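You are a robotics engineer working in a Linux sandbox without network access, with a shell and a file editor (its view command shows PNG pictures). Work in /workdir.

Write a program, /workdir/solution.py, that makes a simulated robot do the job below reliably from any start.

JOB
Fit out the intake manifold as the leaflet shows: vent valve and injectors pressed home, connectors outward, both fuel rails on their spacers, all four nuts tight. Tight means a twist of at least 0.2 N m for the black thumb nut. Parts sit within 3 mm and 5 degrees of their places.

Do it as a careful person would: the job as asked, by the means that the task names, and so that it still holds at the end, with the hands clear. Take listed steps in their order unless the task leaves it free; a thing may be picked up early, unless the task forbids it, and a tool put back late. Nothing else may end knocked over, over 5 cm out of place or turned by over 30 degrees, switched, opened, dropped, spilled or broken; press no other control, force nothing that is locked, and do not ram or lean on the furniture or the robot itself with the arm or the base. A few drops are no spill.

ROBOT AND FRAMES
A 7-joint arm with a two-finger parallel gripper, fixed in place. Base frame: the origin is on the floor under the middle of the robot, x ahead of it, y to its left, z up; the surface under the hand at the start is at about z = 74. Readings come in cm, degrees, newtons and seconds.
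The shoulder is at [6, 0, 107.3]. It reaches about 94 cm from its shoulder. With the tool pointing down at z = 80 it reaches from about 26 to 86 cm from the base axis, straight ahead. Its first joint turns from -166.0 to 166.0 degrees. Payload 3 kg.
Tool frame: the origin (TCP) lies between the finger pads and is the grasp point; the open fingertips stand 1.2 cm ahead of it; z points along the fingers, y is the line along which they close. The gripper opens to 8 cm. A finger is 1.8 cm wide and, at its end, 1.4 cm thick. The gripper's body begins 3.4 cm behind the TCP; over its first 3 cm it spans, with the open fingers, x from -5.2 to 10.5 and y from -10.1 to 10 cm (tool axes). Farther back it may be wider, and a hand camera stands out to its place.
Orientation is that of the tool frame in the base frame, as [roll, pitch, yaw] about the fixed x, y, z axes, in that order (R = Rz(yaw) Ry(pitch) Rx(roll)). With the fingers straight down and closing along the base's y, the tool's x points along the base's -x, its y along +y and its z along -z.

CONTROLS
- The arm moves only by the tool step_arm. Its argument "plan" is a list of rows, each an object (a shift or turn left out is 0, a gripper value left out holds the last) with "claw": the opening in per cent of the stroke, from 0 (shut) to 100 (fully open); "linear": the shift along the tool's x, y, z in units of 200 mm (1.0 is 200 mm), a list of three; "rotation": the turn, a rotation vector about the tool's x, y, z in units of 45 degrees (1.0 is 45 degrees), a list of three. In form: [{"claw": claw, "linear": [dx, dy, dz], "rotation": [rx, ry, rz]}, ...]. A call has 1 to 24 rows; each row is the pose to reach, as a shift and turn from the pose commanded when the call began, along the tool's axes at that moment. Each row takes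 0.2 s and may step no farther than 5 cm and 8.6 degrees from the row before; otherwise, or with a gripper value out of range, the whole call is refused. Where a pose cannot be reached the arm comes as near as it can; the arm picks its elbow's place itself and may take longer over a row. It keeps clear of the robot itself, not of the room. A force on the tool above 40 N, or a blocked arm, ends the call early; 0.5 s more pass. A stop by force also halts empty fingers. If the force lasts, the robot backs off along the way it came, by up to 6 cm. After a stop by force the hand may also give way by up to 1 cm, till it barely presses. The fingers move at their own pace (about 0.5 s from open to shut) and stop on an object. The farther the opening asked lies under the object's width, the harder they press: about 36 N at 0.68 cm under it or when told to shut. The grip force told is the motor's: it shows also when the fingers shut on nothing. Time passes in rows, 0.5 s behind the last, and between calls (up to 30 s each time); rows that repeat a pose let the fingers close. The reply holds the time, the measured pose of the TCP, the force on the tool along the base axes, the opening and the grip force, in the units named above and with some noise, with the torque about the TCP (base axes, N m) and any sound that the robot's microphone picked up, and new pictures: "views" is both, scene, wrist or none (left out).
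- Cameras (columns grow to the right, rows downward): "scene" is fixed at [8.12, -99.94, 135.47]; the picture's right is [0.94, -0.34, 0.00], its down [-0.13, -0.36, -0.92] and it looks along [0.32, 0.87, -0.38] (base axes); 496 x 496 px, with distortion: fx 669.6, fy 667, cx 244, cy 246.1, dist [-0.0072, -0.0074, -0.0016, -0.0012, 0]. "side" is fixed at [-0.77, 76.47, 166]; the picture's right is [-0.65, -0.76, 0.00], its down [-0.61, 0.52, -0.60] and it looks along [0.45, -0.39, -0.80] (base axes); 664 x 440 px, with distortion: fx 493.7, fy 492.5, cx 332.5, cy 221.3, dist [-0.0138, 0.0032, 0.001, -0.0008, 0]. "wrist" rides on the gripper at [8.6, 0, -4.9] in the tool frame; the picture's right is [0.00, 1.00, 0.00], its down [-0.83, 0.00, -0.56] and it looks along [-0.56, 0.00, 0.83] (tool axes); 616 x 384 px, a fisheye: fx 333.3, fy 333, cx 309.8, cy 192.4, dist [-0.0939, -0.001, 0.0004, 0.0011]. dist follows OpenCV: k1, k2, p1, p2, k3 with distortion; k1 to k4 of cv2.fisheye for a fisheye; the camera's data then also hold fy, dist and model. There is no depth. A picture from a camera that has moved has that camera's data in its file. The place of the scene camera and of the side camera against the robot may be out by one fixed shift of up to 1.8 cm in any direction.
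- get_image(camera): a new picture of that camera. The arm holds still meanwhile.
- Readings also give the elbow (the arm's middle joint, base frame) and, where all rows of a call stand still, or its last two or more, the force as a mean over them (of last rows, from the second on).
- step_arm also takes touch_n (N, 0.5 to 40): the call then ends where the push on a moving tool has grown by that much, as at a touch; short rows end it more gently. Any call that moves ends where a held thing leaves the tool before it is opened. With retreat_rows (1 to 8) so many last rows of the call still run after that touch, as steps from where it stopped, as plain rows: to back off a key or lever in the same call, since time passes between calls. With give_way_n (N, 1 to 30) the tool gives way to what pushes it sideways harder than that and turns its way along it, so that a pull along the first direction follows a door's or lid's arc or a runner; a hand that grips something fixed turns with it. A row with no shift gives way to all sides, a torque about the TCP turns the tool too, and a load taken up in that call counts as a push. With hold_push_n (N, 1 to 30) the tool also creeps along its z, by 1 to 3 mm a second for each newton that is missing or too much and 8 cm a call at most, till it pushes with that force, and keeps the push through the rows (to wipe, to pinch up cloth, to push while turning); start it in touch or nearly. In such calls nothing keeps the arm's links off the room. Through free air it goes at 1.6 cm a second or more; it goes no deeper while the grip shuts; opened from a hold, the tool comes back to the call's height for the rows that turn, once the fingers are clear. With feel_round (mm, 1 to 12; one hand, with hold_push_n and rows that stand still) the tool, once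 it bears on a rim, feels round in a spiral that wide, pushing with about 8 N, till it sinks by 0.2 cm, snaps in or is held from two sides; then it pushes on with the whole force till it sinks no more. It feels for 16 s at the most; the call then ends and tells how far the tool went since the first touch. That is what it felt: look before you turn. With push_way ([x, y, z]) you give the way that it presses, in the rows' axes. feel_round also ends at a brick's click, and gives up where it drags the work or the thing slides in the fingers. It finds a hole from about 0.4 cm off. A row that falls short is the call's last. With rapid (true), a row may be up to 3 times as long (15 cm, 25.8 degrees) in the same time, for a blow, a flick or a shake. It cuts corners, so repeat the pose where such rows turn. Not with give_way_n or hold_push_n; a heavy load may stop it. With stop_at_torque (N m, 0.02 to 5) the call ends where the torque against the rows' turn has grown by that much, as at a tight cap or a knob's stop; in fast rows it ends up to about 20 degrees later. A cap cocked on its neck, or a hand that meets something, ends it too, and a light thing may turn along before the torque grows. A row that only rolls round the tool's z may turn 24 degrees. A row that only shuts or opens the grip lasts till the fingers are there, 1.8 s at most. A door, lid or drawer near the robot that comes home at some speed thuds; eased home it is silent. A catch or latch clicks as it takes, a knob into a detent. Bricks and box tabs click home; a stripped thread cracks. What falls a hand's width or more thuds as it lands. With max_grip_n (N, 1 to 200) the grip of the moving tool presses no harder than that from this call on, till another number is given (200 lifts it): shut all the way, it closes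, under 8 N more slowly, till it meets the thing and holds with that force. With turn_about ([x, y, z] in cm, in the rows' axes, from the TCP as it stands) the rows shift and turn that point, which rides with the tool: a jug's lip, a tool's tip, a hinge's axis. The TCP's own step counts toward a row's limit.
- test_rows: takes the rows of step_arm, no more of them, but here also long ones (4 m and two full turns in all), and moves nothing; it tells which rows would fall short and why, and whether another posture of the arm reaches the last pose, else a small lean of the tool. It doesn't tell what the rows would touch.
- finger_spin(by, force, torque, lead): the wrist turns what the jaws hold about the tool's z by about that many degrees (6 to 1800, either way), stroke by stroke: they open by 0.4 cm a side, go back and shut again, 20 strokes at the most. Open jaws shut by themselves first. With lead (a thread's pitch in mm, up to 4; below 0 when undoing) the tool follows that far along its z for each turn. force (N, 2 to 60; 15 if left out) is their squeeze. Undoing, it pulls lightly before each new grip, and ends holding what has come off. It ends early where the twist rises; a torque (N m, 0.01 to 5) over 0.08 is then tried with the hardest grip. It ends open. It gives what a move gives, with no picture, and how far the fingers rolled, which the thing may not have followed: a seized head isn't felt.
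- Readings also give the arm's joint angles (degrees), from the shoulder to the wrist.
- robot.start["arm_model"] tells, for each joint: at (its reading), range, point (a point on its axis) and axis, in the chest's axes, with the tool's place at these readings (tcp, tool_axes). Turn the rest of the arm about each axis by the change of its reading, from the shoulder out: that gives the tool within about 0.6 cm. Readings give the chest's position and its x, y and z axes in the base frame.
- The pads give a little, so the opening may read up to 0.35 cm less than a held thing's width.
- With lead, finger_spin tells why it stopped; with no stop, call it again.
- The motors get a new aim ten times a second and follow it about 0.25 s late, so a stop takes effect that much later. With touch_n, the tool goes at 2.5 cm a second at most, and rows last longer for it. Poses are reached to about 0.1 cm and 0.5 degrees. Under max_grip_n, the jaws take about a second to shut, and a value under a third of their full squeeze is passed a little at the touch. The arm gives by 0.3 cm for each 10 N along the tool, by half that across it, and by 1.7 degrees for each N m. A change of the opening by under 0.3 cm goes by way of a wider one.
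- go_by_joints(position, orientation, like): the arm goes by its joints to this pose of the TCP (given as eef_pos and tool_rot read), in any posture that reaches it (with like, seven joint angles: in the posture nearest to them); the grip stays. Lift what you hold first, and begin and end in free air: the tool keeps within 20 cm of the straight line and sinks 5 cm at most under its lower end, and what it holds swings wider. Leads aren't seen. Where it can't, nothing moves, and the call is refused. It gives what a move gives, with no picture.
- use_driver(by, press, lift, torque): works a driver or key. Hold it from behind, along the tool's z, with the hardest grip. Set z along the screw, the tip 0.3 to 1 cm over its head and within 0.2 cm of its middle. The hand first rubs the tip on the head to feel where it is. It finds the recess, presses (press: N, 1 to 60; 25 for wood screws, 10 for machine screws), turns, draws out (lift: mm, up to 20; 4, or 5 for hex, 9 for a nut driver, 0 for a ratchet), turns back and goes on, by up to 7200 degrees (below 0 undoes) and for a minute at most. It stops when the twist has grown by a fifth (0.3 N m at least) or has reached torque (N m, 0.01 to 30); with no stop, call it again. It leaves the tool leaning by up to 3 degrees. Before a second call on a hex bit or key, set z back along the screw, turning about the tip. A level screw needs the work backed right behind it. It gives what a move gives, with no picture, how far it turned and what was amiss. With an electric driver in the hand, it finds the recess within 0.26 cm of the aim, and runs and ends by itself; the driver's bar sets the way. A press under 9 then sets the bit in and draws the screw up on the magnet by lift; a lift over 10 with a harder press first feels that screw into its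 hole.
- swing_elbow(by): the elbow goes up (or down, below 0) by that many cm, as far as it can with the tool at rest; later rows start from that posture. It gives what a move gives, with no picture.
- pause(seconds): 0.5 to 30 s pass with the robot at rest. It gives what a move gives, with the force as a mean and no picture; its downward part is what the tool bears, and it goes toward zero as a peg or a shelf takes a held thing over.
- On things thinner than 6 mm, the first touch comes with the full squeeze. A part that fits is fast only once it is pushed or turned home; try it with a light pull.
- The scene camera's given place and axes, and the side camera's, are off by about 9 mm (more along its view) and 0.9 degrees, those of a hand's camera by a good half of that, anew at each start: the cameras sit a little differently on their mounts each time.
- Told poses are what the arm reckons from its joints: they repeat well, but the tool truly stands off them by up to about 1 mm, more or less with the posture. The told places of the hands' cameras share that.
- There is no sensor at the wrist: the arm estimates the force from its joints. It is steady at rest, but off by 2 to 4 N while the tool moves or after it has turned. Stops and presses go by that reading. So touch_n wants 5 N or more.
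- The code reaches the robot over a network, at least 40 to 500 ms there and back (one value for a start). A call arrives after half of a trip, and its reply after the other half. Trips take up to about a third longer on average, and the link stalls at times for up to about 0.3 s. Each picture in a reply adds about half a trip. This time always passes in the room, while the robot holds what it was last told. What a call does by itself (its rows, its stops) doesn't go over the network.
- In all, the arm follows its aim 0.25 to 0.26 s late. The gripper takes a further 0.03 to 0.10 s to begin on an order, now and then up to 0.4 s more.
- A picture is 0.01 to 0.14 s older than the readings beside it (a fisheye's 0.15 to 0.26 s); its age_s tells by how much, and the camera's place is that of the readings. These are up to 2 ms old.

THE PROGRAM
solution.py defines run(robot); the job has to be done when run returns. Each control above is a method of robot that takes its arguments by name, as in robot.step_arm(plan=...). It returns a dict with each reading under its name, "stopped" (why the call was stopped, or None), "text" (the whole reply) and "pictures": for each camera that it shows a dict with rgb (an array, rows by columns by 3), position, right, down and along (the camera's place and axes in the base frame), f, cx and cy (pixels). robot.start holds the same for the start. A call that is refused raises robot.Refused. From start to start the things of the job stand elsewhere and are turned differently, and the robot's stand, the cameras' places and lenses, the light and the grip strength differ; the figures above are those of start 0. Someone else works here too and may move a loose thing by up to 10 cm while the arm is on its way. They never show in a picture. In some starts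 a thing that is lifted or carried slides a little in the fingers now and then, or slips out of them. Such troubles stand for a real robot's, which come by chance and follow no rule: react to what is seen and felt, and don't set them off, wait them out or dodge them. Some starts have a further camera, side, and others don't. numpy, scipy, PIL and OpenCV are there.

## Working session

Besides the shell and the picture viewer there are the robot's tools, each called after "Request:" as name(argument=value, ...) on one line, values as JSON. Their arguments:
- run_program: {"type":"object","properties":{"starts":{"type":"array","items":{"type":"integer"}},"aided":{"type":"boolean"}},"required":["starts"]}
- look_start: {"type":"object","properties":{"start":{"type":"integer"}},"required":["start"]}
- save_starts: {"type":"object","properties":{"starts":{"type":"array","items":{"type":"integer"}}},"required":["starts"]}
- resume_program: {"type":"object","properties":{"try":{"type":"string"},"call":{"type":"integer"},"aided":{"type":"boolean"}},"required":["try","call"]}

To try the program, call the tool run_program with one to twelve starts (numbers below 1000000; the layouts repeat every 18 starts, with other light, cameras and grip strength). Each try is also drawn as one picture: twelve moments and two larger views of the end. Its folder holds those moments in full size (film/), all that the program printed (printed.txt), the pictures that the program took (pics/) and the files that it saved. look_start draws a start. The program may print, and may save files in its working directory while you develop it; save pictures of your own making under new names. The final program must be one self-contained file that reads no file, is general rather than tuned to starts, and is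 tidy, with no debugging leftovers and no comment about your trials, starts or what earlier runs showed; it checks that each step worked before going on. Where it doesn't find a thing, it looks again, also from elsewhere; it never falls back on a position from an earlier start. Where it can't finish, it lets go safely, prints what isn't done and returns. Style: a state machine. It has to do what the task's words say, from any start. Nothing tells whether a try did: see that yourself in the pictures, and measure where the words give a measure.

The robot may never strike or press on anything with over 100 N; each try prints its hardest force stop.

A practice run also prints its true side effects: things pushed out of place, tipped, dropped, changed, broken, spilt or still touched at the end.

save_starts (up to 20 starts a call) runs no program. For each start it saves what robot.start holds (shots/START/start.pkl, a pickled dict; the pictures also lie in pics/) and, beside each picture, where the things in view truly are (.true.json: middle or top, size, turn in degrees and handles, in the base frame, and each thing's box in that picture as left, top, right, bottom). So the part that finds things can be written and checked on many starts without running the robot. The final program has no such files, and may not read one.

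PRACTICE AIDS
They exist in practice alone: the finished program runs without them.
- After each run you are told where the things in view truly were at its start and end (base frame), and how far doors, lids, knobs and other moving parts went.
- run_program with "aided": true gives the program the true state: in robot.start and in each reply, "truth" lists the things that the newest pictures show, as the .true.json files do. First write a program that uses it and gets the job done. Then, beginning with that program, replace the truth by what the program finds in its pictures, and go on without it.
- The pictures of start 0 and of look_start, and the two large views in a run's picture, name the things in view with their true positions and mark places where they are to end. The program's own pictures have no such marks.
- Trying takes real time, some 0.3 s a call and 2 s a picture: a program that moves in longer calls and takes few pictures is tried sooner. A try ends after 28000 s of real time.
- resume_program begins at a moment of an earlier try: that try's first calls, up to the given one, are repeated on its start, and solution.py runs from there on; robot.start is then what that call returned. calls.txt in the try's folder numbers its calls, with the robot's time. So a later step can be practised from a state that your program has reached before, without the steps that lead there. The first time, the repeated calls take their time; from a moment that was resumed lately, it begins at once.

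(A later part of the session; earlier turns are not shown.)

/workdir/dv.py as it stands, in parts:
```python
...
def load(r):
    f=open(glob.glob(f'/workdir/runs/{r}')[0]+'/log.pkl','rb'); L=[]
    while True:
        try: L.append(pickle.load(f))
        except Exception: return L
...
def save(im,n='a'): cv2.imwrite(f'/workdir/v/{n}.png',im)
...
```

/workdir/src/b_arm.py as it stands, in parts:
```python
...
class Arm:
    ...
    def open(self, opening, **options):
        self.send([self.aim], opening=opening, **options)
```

View /workdir/tmp/vfa.png

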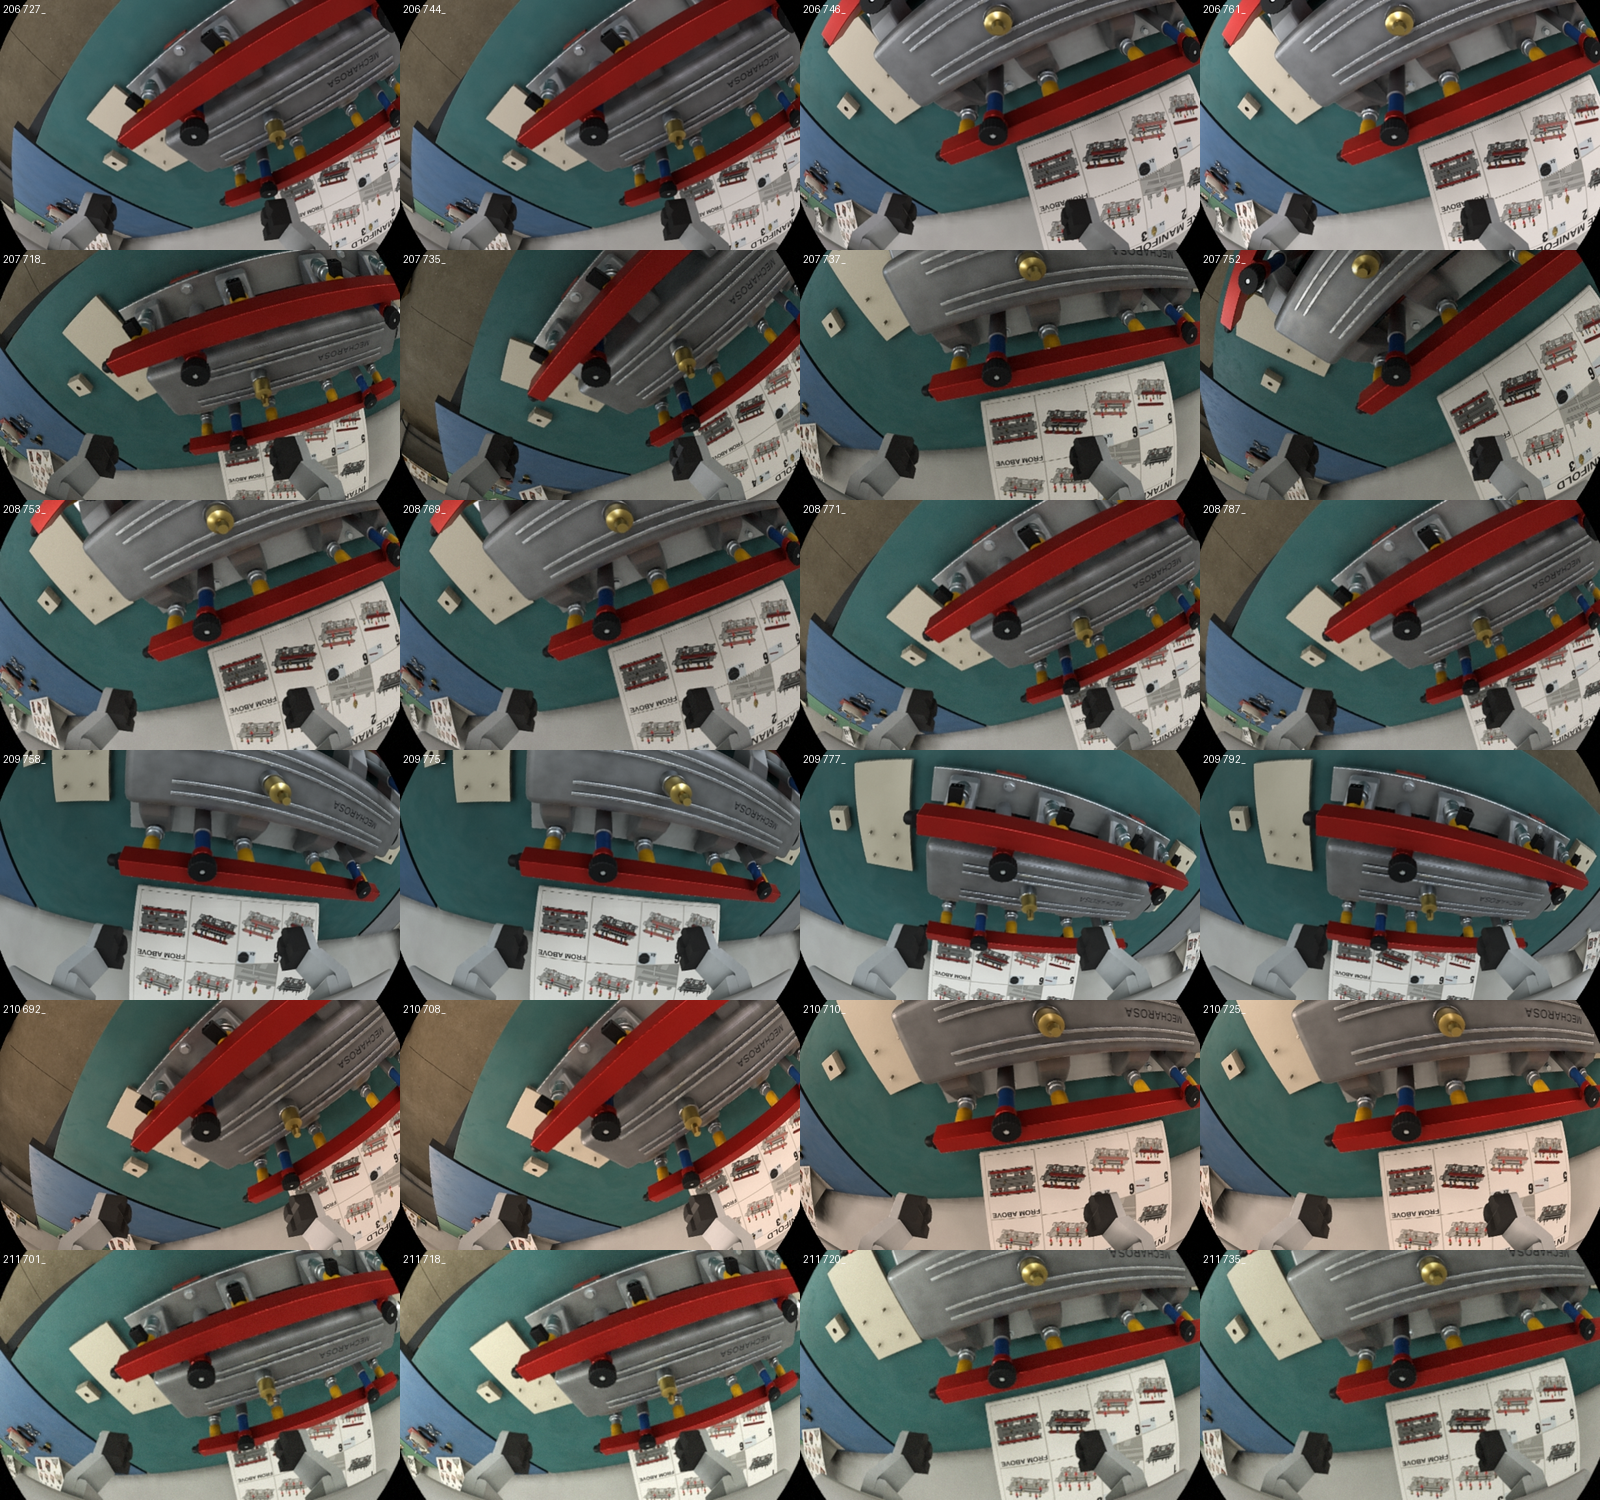

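View /workdir/tmp/vfb.png

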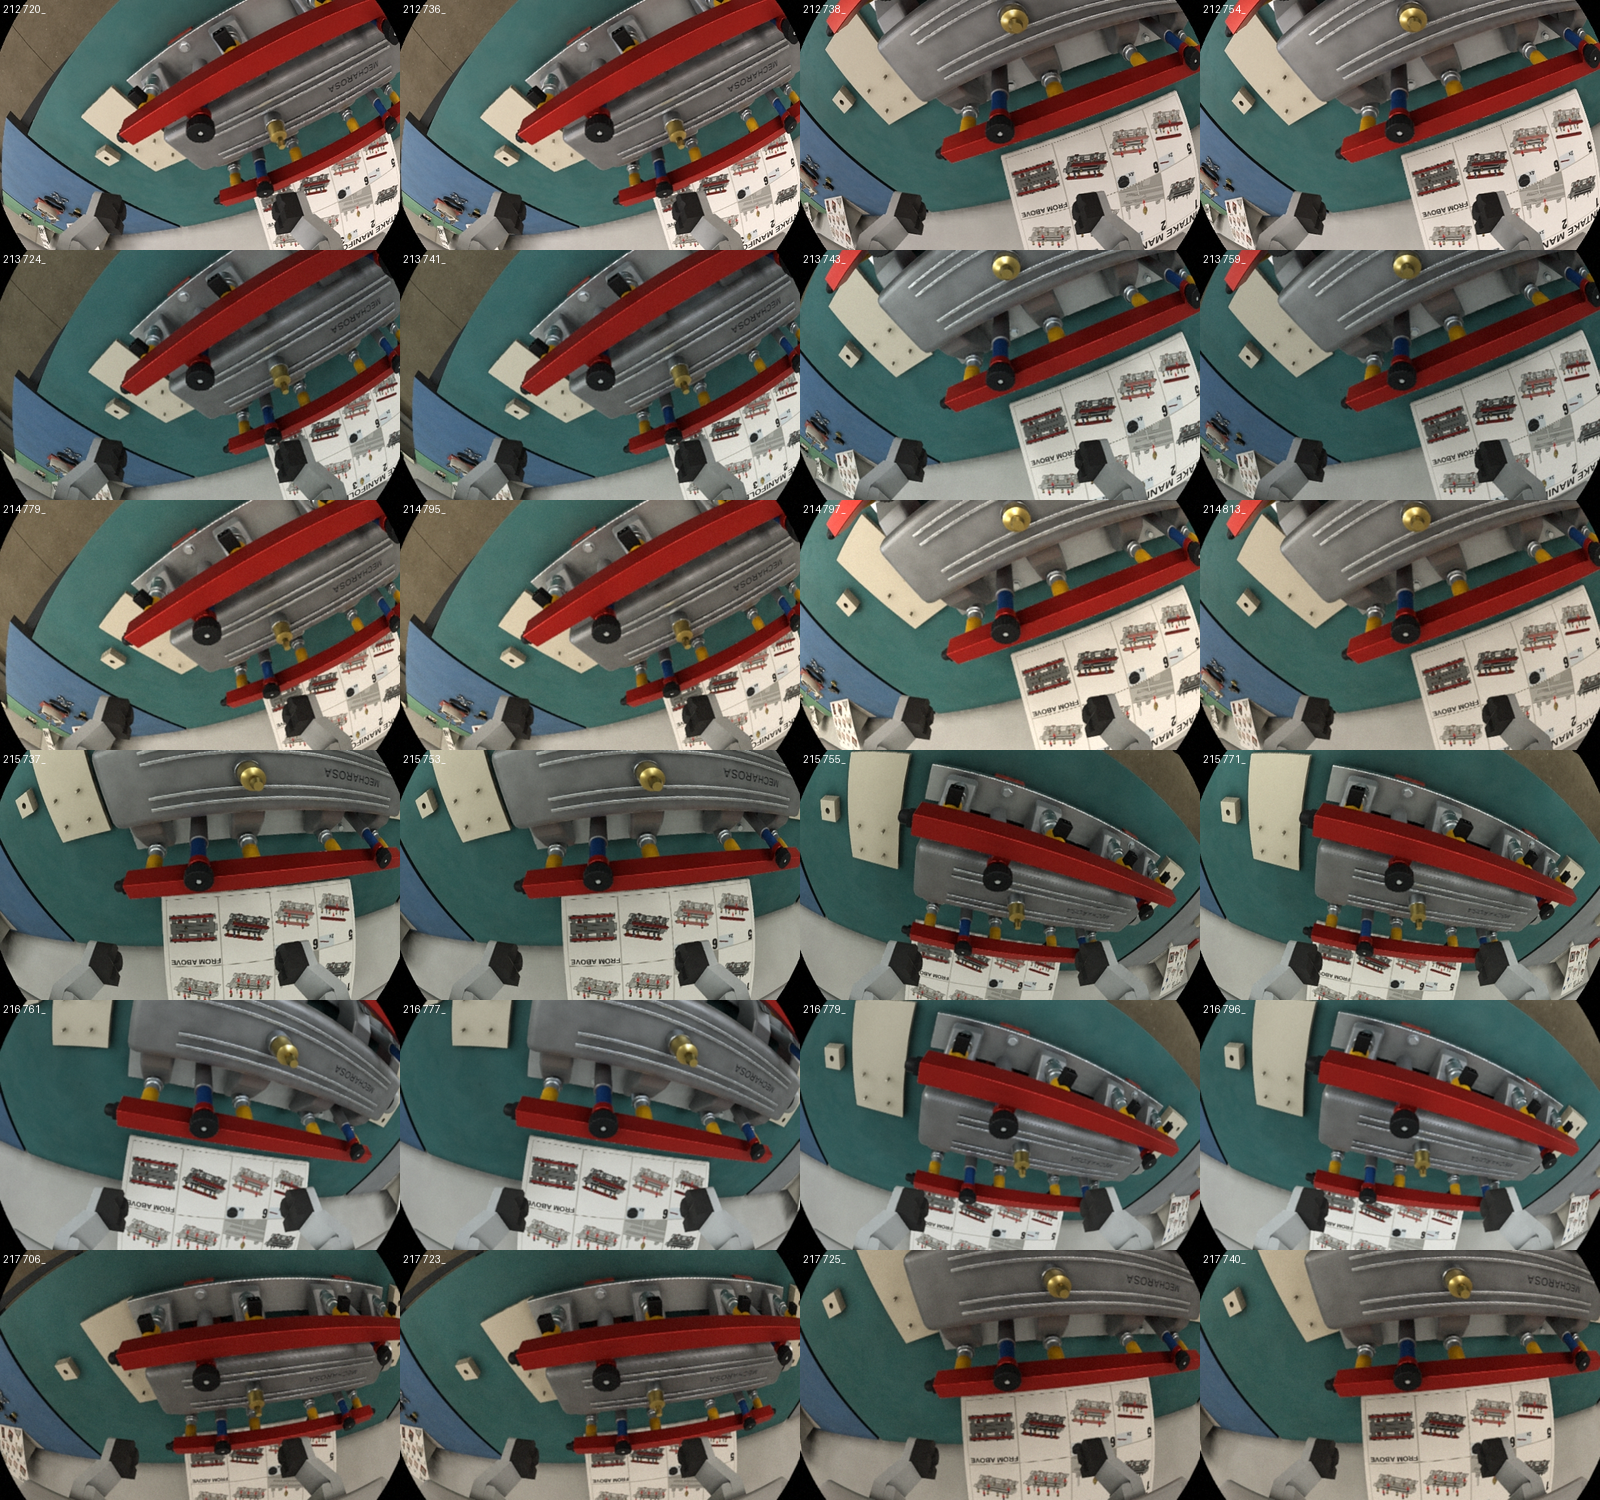

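```bash
cd /workdir; cat > vf.py <<'E'
# crops of the last unmarked slanted look at each of the four nuts, per run
import sys, glob, json, numpy as np
from PIL import Image, ImageDraw
ds = sys.argv[2:]
n = (len(ds)+1)//2
M = Image.new('RGB', (8*190+20, n*190))
for r, d in enumerate(ds):
    fs = sorted(glob.glob(d+'/pics/*_wrist.png'), key=lambda f: int(f.split('/')[-1].split('_')[0]))
    got = []
    for i in range(len(fs)-1, 0, -1):
        j = json.load(open(fs[i][:-3]+'json'))
        if j['along'][2] < -0.985 and all(np.hypot(*(np.array(j['position'][:2])-g[0])) > 8 for g in got):
            got.append((np.array(j['position'][:2]), fs[i-1]))
        if len(got) == 4: break
    for c, (p, f) in enumerate(got):
        im = Image.open(f).crop((245, 125, 365, 245)).resize((188, 188), Image.LANCZOS)
        im = im.point(lambda v: 255*(v/255)**0.7)
        ImageDraw.Draw(im).text((3, 3), d[-3:]+' '+f.split('/')[-1][:4]+' %.0f,%.0f' % tuple(p), fill='yellow')
        M.paste(im, ((r % 2)*(4*190+20)+c*190, (r//2)*190))
M.save(sys.argv[1])
E
python3 vf.py tmp/vfa.png runs/039_start2*; cut -d' ' -f4- runs/039_start2*/calls.txt | sort | uniq -c | sort -rn | head -20; sed -n '/def tighten/,/^    def [a-z]*(.*):$/p' src/h_hand.py
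```

```text
   7944 step_arm
    293 go_by_joints
    196 finger_spin
    def tighten(self, nut, home):
        """Runs a nut down its stud, then turns on until a firm grip slips on it. Tells whether it came tight."""
        def centre():
            if arm.gap < 1.5 * NUT.radius:
                raise Setback("the nut is not on its stud")
            arm.open(opening, max_grip_n=200)
            self.expect(arm.move(Pose(point, swing(arm.aim.axis, -UP) @ arm.aim.R), step=0.5, rest=1))

        arm, point, tight = self.arm, home(GRIP_HEIGHT[NUT] * UP), False
        opening = self.straddle(nut, point)
        arm.grip(LIGHT)
        centre()
        degrees = 360 * np.clip(nut.pose.p[2] - home.p[2] + 0.3, 0.1, 1.2) / THREAD
        while degrees > 30 and not tight:
            reply = arm.call("finger_spin", by=min(degrees, 1800), force=FIRM if degrees < 900 else 15, torque=TORQUE, lead=10 * THREAD)
            reached = re.search(r"about ([0-9.]+) N m|rose to the torque", arm.stopped or "")
            tight = bool(reached) and float(reached[1] or TORQUE) >= TORQUE
            degrees -= max(reply.get("fingers rolled", 0), 300)
            note("spun", tight, reply.get("fingers rolled"), arm.stopped, np.round(arm.pose.p - point, 2))  #dev
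            centre()
        arm.move(arm.aim @ Pose(R=turn(UP, min(0, arm.chain.high[6] - 100 - arm.joints[6]))))
        arm.grip(FIRM)
        arm.move(arm.aim @ Pose(R=turn(UP, 80)))
        arm.open(opening)
        self.shift(5 * UP, step=1.5)
        return tight
```

View /workdir/tmp/vfa.png

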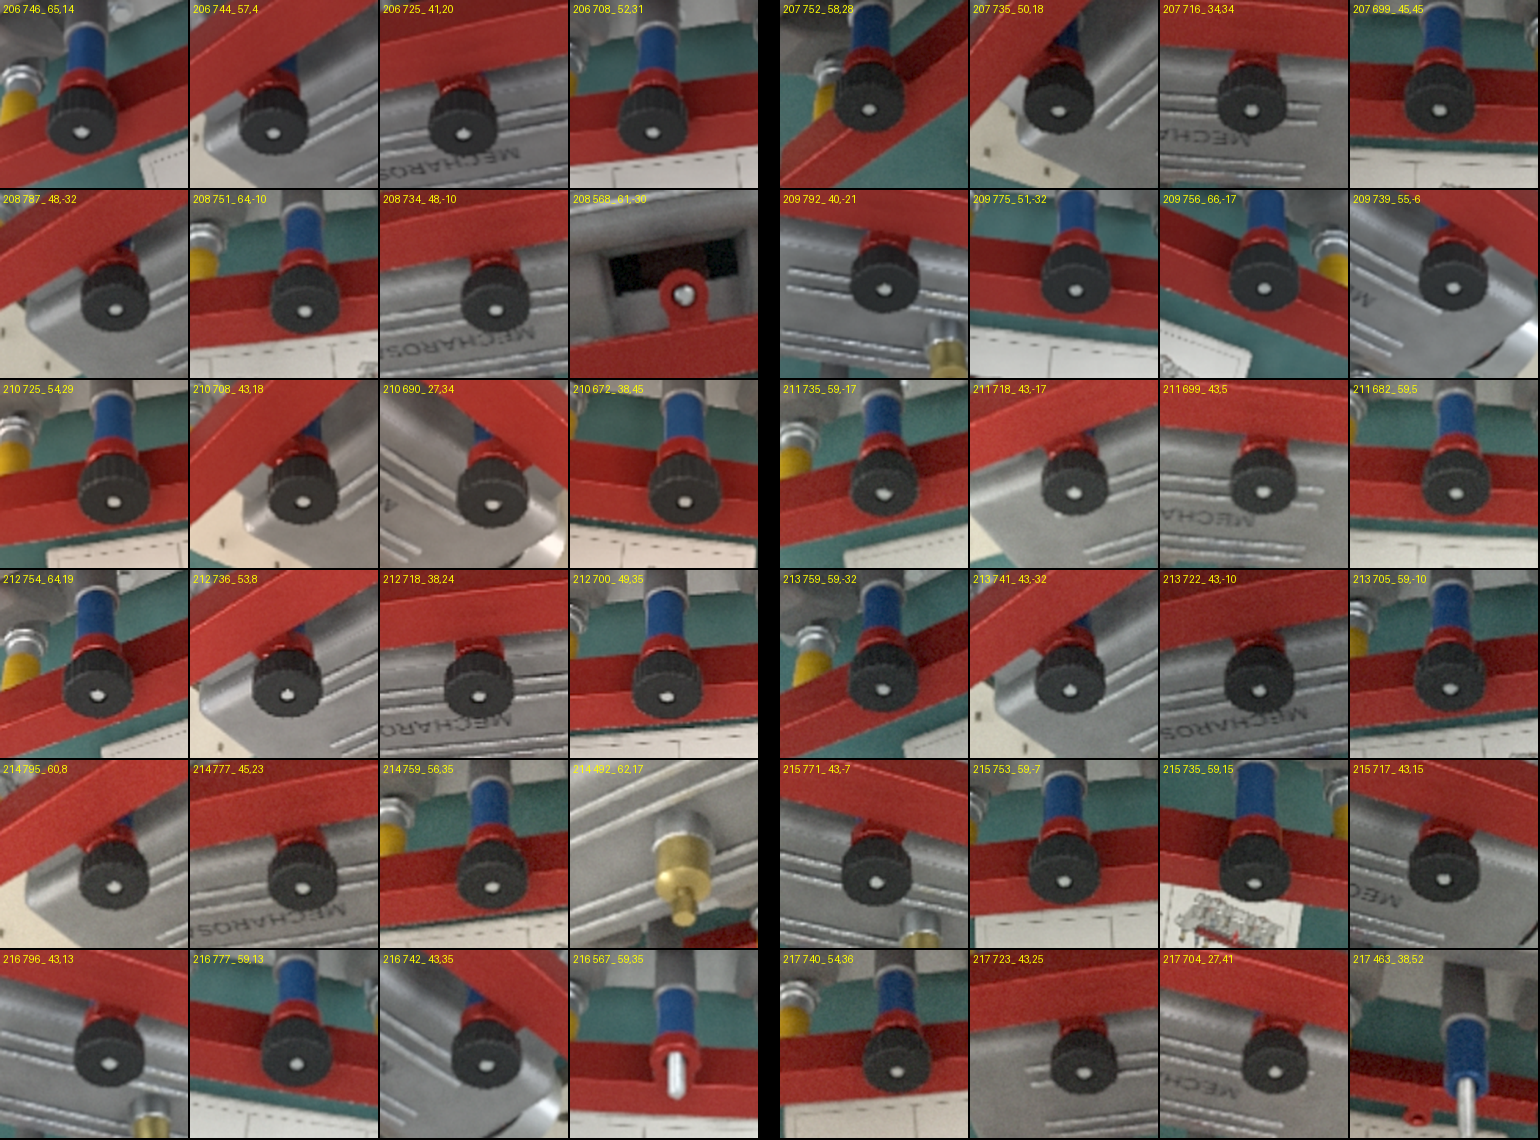

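```bash
cd /workdir; python3 -c "
from PIL import Image
import glob
M=Image.new('RGB',(8*190,4*190))
for r,s in enumerate((208,214,216,217)):
    fs=sorted(glob.glob(f'runs/039_start{s}/pics/*_wrist.png'), key=lambda f: int(f.split('/')[-1].split('_')[0]))[-16:]
    for c,f in enumerate([fs[i] for i in (2,3,6,7,10,11,14,15)]):
        M.paste(Image.open(f).crop((245,125,365,245)).resize((188,188),Image.LANCZOS).point(lambda v:255*(v/255)**0.7),(c*190,r*190))
M.save('tmp/vfb.png')
"
```

```text
(no output)
```

View /workdir/tmp/vfb.png

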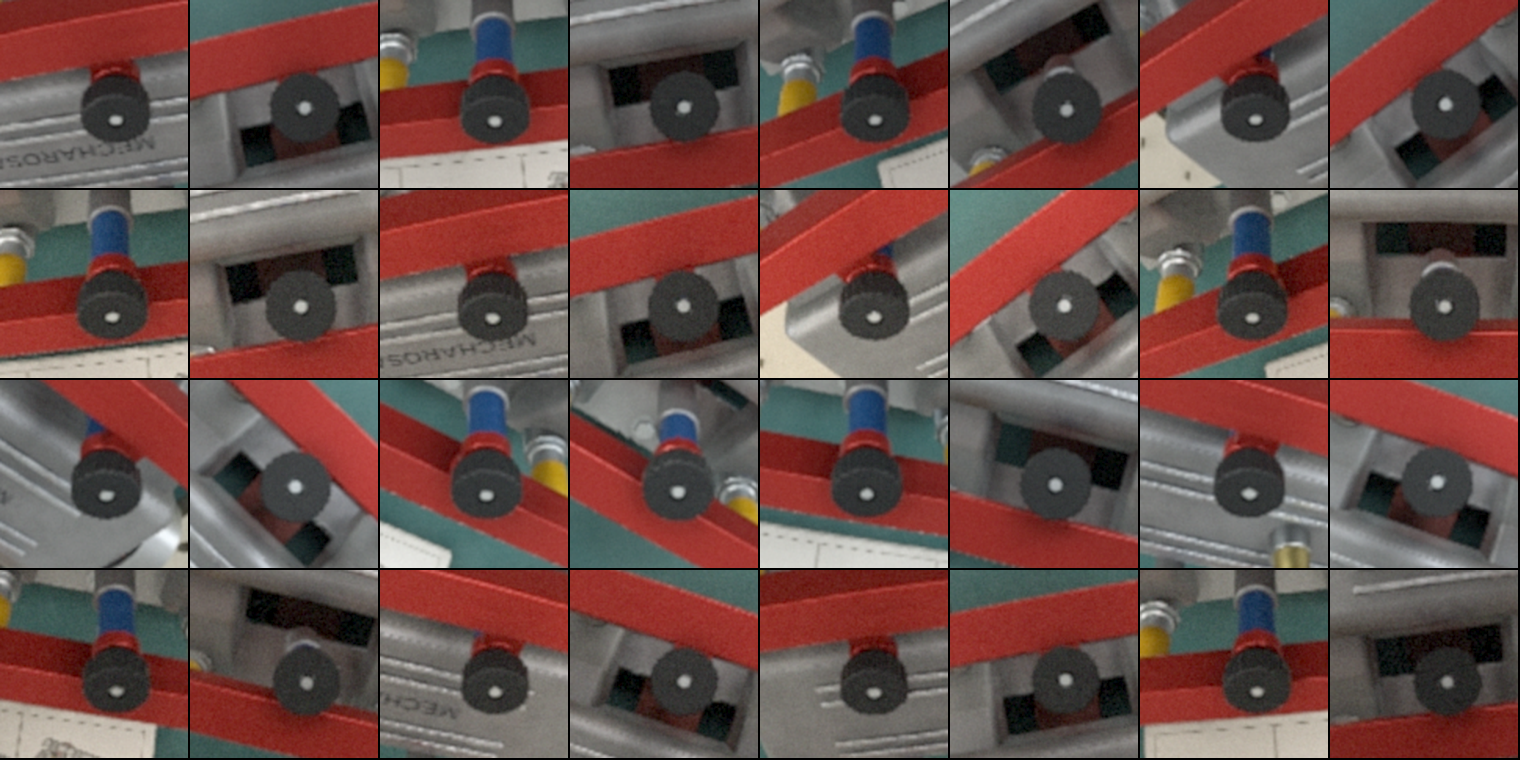

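Request:
run_program(starts=[218,219,220,221,222,223])

```text
start 218: the program ran to its end; ended at 1361 s after 451 calls; force stops 0; side effects: none; picture: runs/040_start218/film.png
truly, at the start (base frame, cm): rail spacer middle [56.2, 4.5, 75.5], turned -76.0 degrees; rail spacer middle [60.8, 3.2, 75.5], turned -53.0 degrees; rail spacer middle [60.3, -2.5, 75.5], turned 156.0 degrees; fuel rail middle [58.3, 60.0, 75.2], turned -43.0 degrees; fuel rail middle [90.0, 27.8, 75.2], turned -46.0 degrees; fuel injector middle [35.9, 68.4, 74.9], turned 92.0 degrees; fuel injector middle [31.1, 60.9, 74.9], turned 121.0 degrees; fuel injector middle [21.8, 49.3, 74.9], turned -48.0 degrees; fuel injector middle [18.8, 39.4, 74.9], turned 76.0 degrees; fuel injector middle [15.0, 47.3, 74.9], turned -104.0 degrees; fuel injector middle [33.2, 24.4, 74.9], turned 111.0 degrees; fuel injector middle [46.0, 59.7, 74.9], turned 94.0 degrees; fuel injector middle [20.2, 56.1, 74.9], turned 82.0 degrees; black thumb nut middle [90.8, 14.0, 74.8], turned -157.0 degrees; black thumb nut middle [50.9, 9.9, 74.8], turned -144.0 degrees; black thumb nut middle [66.5, -3.2, 74.8], turned -15.0 degrees
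truly, at the end (base frame, cm): rail spacer middle [71.4, 25.9, 84.5], turned -57.0 degrees; rail spacer middle [60.4, 14.9, 84.5], turned -20.0 degrees; rail spacer middle [44.5, 30.7, 84.5], turned -144.0 degrees; fuel rail middle [58.3, 60.0, 75.2], turned -43.0 degrees; fuel rail middle [90.0, 27.8, 75.2], turned -46.0 degrees; fuel injector middle [69.7, 32.1, 82.3], turned 135.0 degrees; fuel injector middle [54.1, 16.5, 82.3], turned -46.0 degrees; fuel injector middle [38.3, 32.3, 82.3], turned -45.0 degrees; fuel injector middle [62.0, 8.6, 82.3], turned -45.0 degrees; fuel injector middle [46.2, 24.4, 82.3], turned -45.0 degrees; fuel injector middle [77.6, 24.2, 82.3], turned 135.0 degrees; fuel injector middle [61.8, 40.0, 82.3], turned 134.0 degrees; fuel injector middle [53.9, 47.9, 82.3], turned 135.0 degrees; black thumb nut middle [90.8, 14.0, 74.8], turned -157.0 degrees; black thumb nut middle [50.9, 9.9, 74.8], turned -144.0 degrees; black thumb nut middle [66.5, -3.2, 74.8], turned -15.0 degrees
Not done: 1 x spacer, 2 x fuel rail, 4 x nut

start 219: the program ran to its end; ended at 2588 s after 710 calls; force stops 0; side effects: none; picture: runs/040_start219/film.png
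truly, at the start (base frame, cm): rail spacer middle [3.1, -43.0, 75.5], turned 143.0 degrees; rail spacer middle [-11.7, -65.0, 75.5], turned 65.0 degrees; rail spacer middle [2.3, -81.5, 75.5], turned 135.0 degrees; rail spacer middle [-10.1, -55.9, 75.5], turned 87.0 degrees; fuel rail middle [55.8, -46.2, 75.2], turned -135.0 degrees; fuel rail middle [24.3, -78.0, 75.2], turned -136.0 degrees; fuel injector middle [39.8, -7.6, 74.9], turned 77.0 degrees; fuel injector middle [56.3, -15.0, 74.9], turned 150.0 degrees; fuel injector middle [42.7, -49.8, 74.9], turned -49.0 degrees; fuel injector middle [59.2, -22.9, 74.9], turned 120.0 degrees; fuel injector middle [46.0, -12.4, 74.9], turned 13.0 degrees; fuel injector middle [52.2, -39.4, 74.9], turned 154.0 degrees; fuel injector middle [68.4, -45.4, 74.9], turned -29.0 degrees; fuel injector middle [58.9, -34.4, 74.9], turned -172.0 degrees; black thumb nut middle [18.5, -74.3, 74.8], turned 100.0 degrees; black thumb nut middle [27.1, -67.4, 74.8], turned -56.0 degrees
truly, at the end (base frame, cm): rail spacer middle [11.3, -49.8, 84.5], turned 151.0 degrees; rail spacer middle [27.1, -34.0, 84.5], turned 124.0 degrees; rail spacer middle [38.2, -45.0, 84.5], turned 175.0 degrees; rail spacer middle [22.4, -60.8, 84.5], turned 127.0 degrees; fuel rail middle [18.4, -41.0, 85.6], turned -135.0 degrees; fuel rail middle [31.2, -53.8, 85.6], turned 45.0 degrees; fuel injector middle [13.0, -43.5, 82.3], turned -134.0 degrees; fuel injector middle [28.6, -59.1, 82.3], turned 45.0 degrees; fuel injector middle [20.9, -35.6, 82.3], turned -135.0 degrees; fuel injector middle [5.1, -51.5, 82.3], turned -133.0 degrees; fuel injector middle [28.8, -27.7, 82.3], turned -136.0 degrees; fuel injector middle [20.7,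 -67.0, 82.3], turned 45.0 degrees; fuel injector middle [44.4, -43.3, 82.3], turned 45.0 degrees; fuel injector middle [36.5, -51.2, 82.3], turned 45.0 degrees; black thumb nut middle [22.4, -60.8, 87.6], turned 72.0 degrees; black thumb nut middle [11.3, -49.8, 87.6], turned -112.0 degrees
The manifold is fitted out.

start 220: the program ran to its end; ended at 2602 s after 666 calls; force stops 0; side effects: none; picture: runs/040_start220/film.png
truly, at the start (base frame, cm): rail spacer middle [53.7, 4.9, 75.5], turned -109.0 degrees; rail spacer middle [69.4, 8.9, 76.3], turned 165.0 degrees; rail spacer middle [38.8, 14.3, 75.5], turned -3.0 degrees; rail spacer middle [73.4, 28.2, 75.5], turned 92.0 degrees; fuel rail middle [41.5, 60.2, 75.2], turned 132.0 degrees; fuel rail middle [80.0, 29.8, 75.2], turned -44.0 degrees; fuel injector middle [32.6, 24.9, 74.9], turned 57.0 degrees; fuel injector middle [14.7, 60.1, 74.9], turned 29.0 degrees; fuel injector middle [25.4, 44.0, 74.9], turned 96.0 degrees; fuel injector middle [22.1, 31.2, 74.9], turned 41.0 degrees; fuel injector middle [36.7, 57.5, 74.9], turned -177.0 degrees; fuel injector middle [54.4, 58.5, 74.9], turned -53.0 degrees; fuel injector middle [15.2, 40.1, 74.9], turned -20.0 degrees; fuel injector middle [42.5, 73.8, 74.9], turned 100.0 degrees; black thumb nut middle [76.4, 24.0, 74.8], turned 143.0 degrees; black thumb nut middle [43.8, 10.3, 74.8], turned 60.0 degrees
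truly, at the end (base frame, cm): rail spacer middle [49.8, 18.4, 84.5], turned -89.0 degrees; rail spacer middle [44.9, 45.2, 84.5], turned -152.0 degrees; rail spacer middle [33.9, 34.2, 84.5], turned 26.0 degrees; rail spacer middle [60.8, 29.4, 84.5], turned 94.0 degrees; fuel rail middle [53.8, 38.2, 85.6], turned 135.0 degrees; fuel rail middle [41.0, 25.4, 85.6], turned -45.0 degrees; fuel injector middle [43.5, 20.1, 82.3], turned -45.0 degrees; fuel injector middle [51.2, 43.6, 82.3], turned 135.0 degrees; fuel injector middle [51.5, 12.1, 82.3], turned -43.0 degrees; fuel injector middle [27.7, 35.9, 82.3], turned -47.0 degrees; fuel injector middle [35.6, 28.0, 82.3], turned -46.0 degrees; fuel injector middle [67.0, 27.7, 82.3], turned 135.0 degrees; fuel injector middle [59.1, 35.7, 82.3], turned 135.0 degrees; fuel injector middle [43.3, 51.5, 82.3], turned 135.0 degrees; black thumb nut middle [60.8, 29.4, 87.6], turned 124.0 degrees; black thumb nut middle [49.8, 18.4, 87.6], turned 42.0 degrees
The manifold is fitted out.

start 221: the program ran to its end; ended at 2596 s after 685 calls; force stops 0; side effects: none; picture: runs/040_start221/film.png
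truly, at the start (base frame, cm): rail spacer middle [62.7, -7.1, 75.5], turned 149.0 degrees; rail spacer middle [48.8, 4.7, 75.5], turned -146.0 degrees; rail spacer middle [70.9, -7.0, 75.5], turned -72.0 degrees; rail spacer middle [66.5, 10.8, 74.8], turned -134.0 degrees; fuel rail middle [43.0, 68.3, 75.2], turned -44.0 degrees; fuel rail middle [76.4, 28.9, 75.2], turned -45.0 degrees; fuel injector middle [35.7, 22.8, 74.9], turned -146.0 degrees; fuel injector middle [18.3, 57.1, 74.9], turned -30.0 degrees; fuel injector middle [16.2, 54.5, 74.9], turned -131.0 degrees; fuel injector middle [37.6, 57.8, 74.9], turned 32.0 degrees; fuel injector middle [30.9, 65.4, 74.9], turned 142.0 degrees; fuel injector middle [18.2, 36.6, 74.9], turned 37.0 degrees; fuel injector middle [42.7, 55.8, 74.9], turned 62.0 degrees; fuel injector middle [10.5, 48.4, 74.9], turned -75.0 degrees; black thumb nut middle [74.8, 6.8, 75.6], turned -163.0 degrees; black thumb nut middle [39.8, 14.8, 74.8], turned 24.0 degrees
truly, at the end (base frame, cm): rail spacer middle [64.3, 25.9, 84.5], turned -170.0 degrees; rail spacer middle [53.3, 14.8, 84.5], turned 176.0 degrees; rail spacer middle [37.5, 30.7, 84.5], turned -16.0 degrees; rail spacer middle [48.5, 41.7, 84.5], turned 13.0 degrees; fuel rail middle [57.3, 34.7, 85.6], turned 135.0 degrees; fuel rail middle [44.5, 21.9, 85.6], turned -45.0 degrees; fuel injector middle [62.7, 32.1, 82.3], turned 136.0 degrees; fuel injector middle [55.0, 8.6, 82.3], turned -45.0 degrees; fuel injector middle [39.2, 24.4, 82.3], turned -45.0 degrees; fuel injector middle [31.3, 32.3, 82.3], turned -45.0 degrees; fuel injector middle [54.8, 40.0, 82.3], turned 135.0 degrees; fuel injector middle [70.6, 24.2, 82.3], turned 135.0 degrees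; fuel injector middle [47.1, 16.5, 82.3], turned -45.0 degrees; fuel injector middle [46.9, 47.9, 82.3], turned 135.0 degrees; black thumb nut middle [48.5, 41.7, 87.6], turned -143.0 degrees; black thumb nut middle [53.3, 14.9, 87.6], turned -10.0 degrees
The manifold is fitted out.

start 222: the program ran to its end; ended at 2561 s after 760 calls; force stops 0; side effects: none; picture: runs/040_start222/film.png
truly, at the start (base frame, cm): rail spacer middle [55.5, 5.9, 75.5], turned 46.0 degrees; rail spacer middle [55.2, -21.3, 75.5], turned -106.0 degrees; rail spacer middle [55.1, 10.7, 75.5], turned -74.0 degrees; rail spacer middle [42.7, -10.7, 76.3], turned 109.0 degrees; fuel rail middle [63.3, 36.9, 75.2], turned -91.0 degrees; fuel rail middle [60.9, -7.9, 75.2], turned -89.0 degrees; fuel injector middle [26.2, 27.3, 74.9], turned -174.0 degrees; fuel injector middle [24.2, 47.7, 74.9], turned 65.0 degrees; fuel injector middle [20.4, 28.6, 74.9], turned 67.0 degrees; fuel injector middle [32.8, 36.8, 75.5], turned -106.0 degrees; fuel injector middle [46.5, 57.4, 74.9], turned -143.0 degrees; fuel injector middle [57.1, 19.5, 74.9], turned 162.0 degrees; fuel injector middle [54.9, 56.3, 74.9], turned -73.0 degrees; fuel injector middle [48.6, 40.1, 76.8], turned -174.0 degrees; black thumb nut middle [23.2, -6.3, 74.8], turned -52.0 degrees; black thumb nut middle [22.0, -16.8, 74.8], turned -64.0 degrees
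truly, at the end (base frame, cm): rail spacer middle [48.8, 2.9, 84.5], turned 47.0 degrees; rail spacer middle [33.2, 25.1, 84.5], turned -36.0 degrees; rail spacer middle [33.1, 2.8, 84.5], turned -12.0 degrees; rail spacer middle [48.7, 25.2, 84.5], turned 168.0 degrees; fuel rail middle [32.0, 14.0, 85.6], turned -90.0 degrees; fuel rail middle [50.0, 14.0, 85.6], turned 90.0 degrees; fuel injector middle [30.0, 8.4, 82.3], turned -90.0 degrees; fuel injector middle [52.0, 19.6, 82.3], turned 90.0 degrees; fuel injector middle [52.0, -2.8, 82.3], turned 89.0 degrees; fuel injector middle [52.0, 8.4, 82.3], turned 90.0 degrees; fuel injector middle [30.0, 30.8, 82.3], turned -90.0 degrees; fuel injector middle [30.0, -2.8, 82.3], turned -90.0 degrees; fuel injector middle [30.0, 19.6, 82.3], turned -90.0 degrees; fuel injector middle [52.0, 30.8, 82.3], turned 90.0 degrees; black thumb nut middle [48.8, 25.2, 87.6], turned 69.0 degrees; black thumb nut middle [33.2, 2.8, 87.6], turned -45.0 degrees
The manifold is fitted out.

start 223: the program ran to its end; ended at 2429 s after 704 calls; force stops 0; side effects: none; picture: runs/040_start223/film.png
truly, at the start (base frame, cm): rail spacer middle [76.5, 45.4, 75.5], turned 50.0 degrees; rail spacer middle [57.8, 30.5, 76.3], turned 118.0 degrees; rail spacer middle [49.0, 61.5, 75.5], turned -169.0 degrees; rail spacer middle [53.0, 5.9, 75.5], turned -142.0 degrees; fuel rail middle [29.2, 77.2, 75.2], turned -56.0 degrees; fuel rail middle [65.6, 40.9, 75.2], turned -45.0 degrees; fuel injector middle [-5.0, 68.7, 74.9], turned -32.0 degrees; fuel injector middle [6.4, 74.9, 74.9], turned 137.0 degrees; fuel injector middle [9.9, 47.1, 74.9], turned -179.0 degrees; fuel injector middle [12.1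, 43.8, 74.9], turned 157.0 degrees; fuel injector middle [18.0, 36.4, 74.9], turned -21.0 degrees; fuel injector middle [0.5, 52.4, 74.9], turned 134.0 degrees; fuel injector middle [22.1, 76.8, 75.7], turned -46.0 degrees; fuel injector middle [22.7, 66.8, 75.5], turned -20.0 degrees; black thumb nut middle [61.5, 24.8, 75.6], turned 149.0 degrees; black thumb nut middle [47.0, 6.1, 74.8], turned -176.0 degrees
truly, at the end (base frame, cm): rail spacer middle [35.7, 32.6, 84.5], turned 81.0 degrees; rail spacer middle [46.7, 43.6, 84.5], turned 145.0 degrees; rail spacer middle [30.9, 59.3, 84.5], turned -155.0 degrees; rail spacer middle [19.8, 48.4, 84.5], turned -65.0 degrees; fuel rail middle [26.8, 39.6, 85.6], turned -45.0 degrees; fuel rail middle [39.7, 52.4, 85.6], turned 135.0 degrees; fuel injector middle [21.5, 42.1, 82.3], turned -45.0 degrees; fuel injector middle [29.2, 65.6, 82.3], turned 136.0 degrees; fuel injector middle [29.4, 34.2, 82.3], turned -44.0 degrees; fuel injector middle [52.9, 41.9, 82.3], turned 135.0 degrees; fuel injector middle [37.3, 26.3, 82.3], turned -45.0 degrees; fuel injector middle [37.1, 57.7, 82.3], turned 132.0 degrees; fuel injector middle [45.0, 49.8, 82.3], turned 133.0 degrees; fuel injector middle [13.6, 50.0, 82.3], turned -45.0 degrees; black thumb nut middle [30.9, 59.4, 87.6], turned -171.0 degrees; black thumb nut middle [19.8, 48.3, 87.6], turned -119.0 degrees
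The manifold is fitted out.
```

```bash
cd /workdir; cat > vf2.py <<'E'
import sys, glob
from PIL import Image, ImageDraw
ds=sys.argv[2:]
M=Image.new('RGB',(8*150,len(ds)*150))
for r,d in enumerate(ds):
    fs=sorted(glob.glob(f'{d}/pics/*_wrist.png'), key=lambda f: int(f.split('/')[-1].split('_')[0]))[-16:]
    for c,f in enumerate([fs[i] for i in (2,3,6,7,10,11,14,15)]):
        im=Image.open(f).crop((245,125,365,245)).resize((148,148),Image.LANCZOS).point(lambda v:255*(v/255)**0.7)
        ImageDraw.Draw(im).text((2,2),d[-3:],fill='yellow')
        M.paste(im,(c*150,r*150))
M.save(sys.argv[1])
E
python3 vf2.py tmp/vfb.png runs/040_start219 runs/040_start22*; ls runs/040_start218/pics | grep png | tr '\n' ' '; ls shots | tr '\n' ' '
```

```text
000_scene.png 000_side.png 000_wrist.png 001_wrist.png 002_wrist.png 004_wrist.png 007_wrist.png 008_wrist.png 010_wrist.png 012_wrist.png 013_wrist.png 015_wrist.png 016_wrist.png 018_wrist.png 019_wrist.png 021_wrist.png 024_wrist.png 034_wrist.png 054_wrist.png 056_wrist.png 057_wrist.png 071_wrist.png 074_wrist.png 090_wrist.png 091_wrist.png 106_wrist.png 107_wrist.png 109_wrist.png 122_wrist.png 125_wrist.png 137_wrist.png 138_wrist.png 139_wrist.png 152_wrist.png 156_wrist.png 169_wrist.png 170_wrist.png 172_wrist.png 185_wrist.png 188_wrist.png 201_wrist.png 203_wrist.png 204_wrist.png 215_wrist.png 218_wrist.png 219_wrist.png 231_wrist.png 236_wrist.png 239_wrist.png 240_wrist.png 251_wrist.png 257_wrist.png 260_wrist.png 270_wrist.png 271_wrist.png 273_wrist.png 285_wrist.png 289_wrist.png 299_wrist.png 301_wrist.png 303_wrist.png 315_wrist.png 322_wrist.png 325_wrist.png 338_wrist.png 341_wrist.png 354_wrist.png 355_wrist.png 356_wrist.png 369_wrist.png 371_wrist.png 372_wrist.png 384_wrist.png 387_wrist.png 398_wrist.png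 399_wrist.png 411_wrist.png 412_wrist.png 413_wrist.png 421_wrist.png 427_wrist.png 428_wrist.png 429_wrist.png 436_wrist.png 443_wrist.png 444_wrist.png 445_wrist.png 453_wrist.png 460_wrist.png 461_wrist.png 462_wrist.png 463_wrist.png 464_wrist.png 465_wrist.png 466_wrist.png 467_wrist.png 468_wrist.png 469_wrist.png 470_wrist.png 471_wrist.png 472_wrist.png 474_wrist.png 475_wrist.png 476_wrist.png 477_wrist.png 478_wrist.png 479_wrist.png 480_wrist.png 481_wrist.png 482_wrist.png 483_wrist.png 484_wrist.png 486_wrist.png 487_wrist.png 488_wrist.png 489_wrist.png 490_wrist.png 491_wrist.png 492_wrist.png 493_wrist.png 494_wrist.png 495_wrist.png 496_wrist.png 497_wrist.png 499_wrist.png 500_wrist.png 501_wrist.png 502_wrist.png 503_wrist.png 504_wrist.png 505_wrist.png 506_wrist.png 0 1 10 11 12 13 14 15 16 17 18 19 2 20 21 22 23 24 25 26 27 28 29 3 30 31 32 33 34 35 4 41 5 59 6 7 8 9 
```

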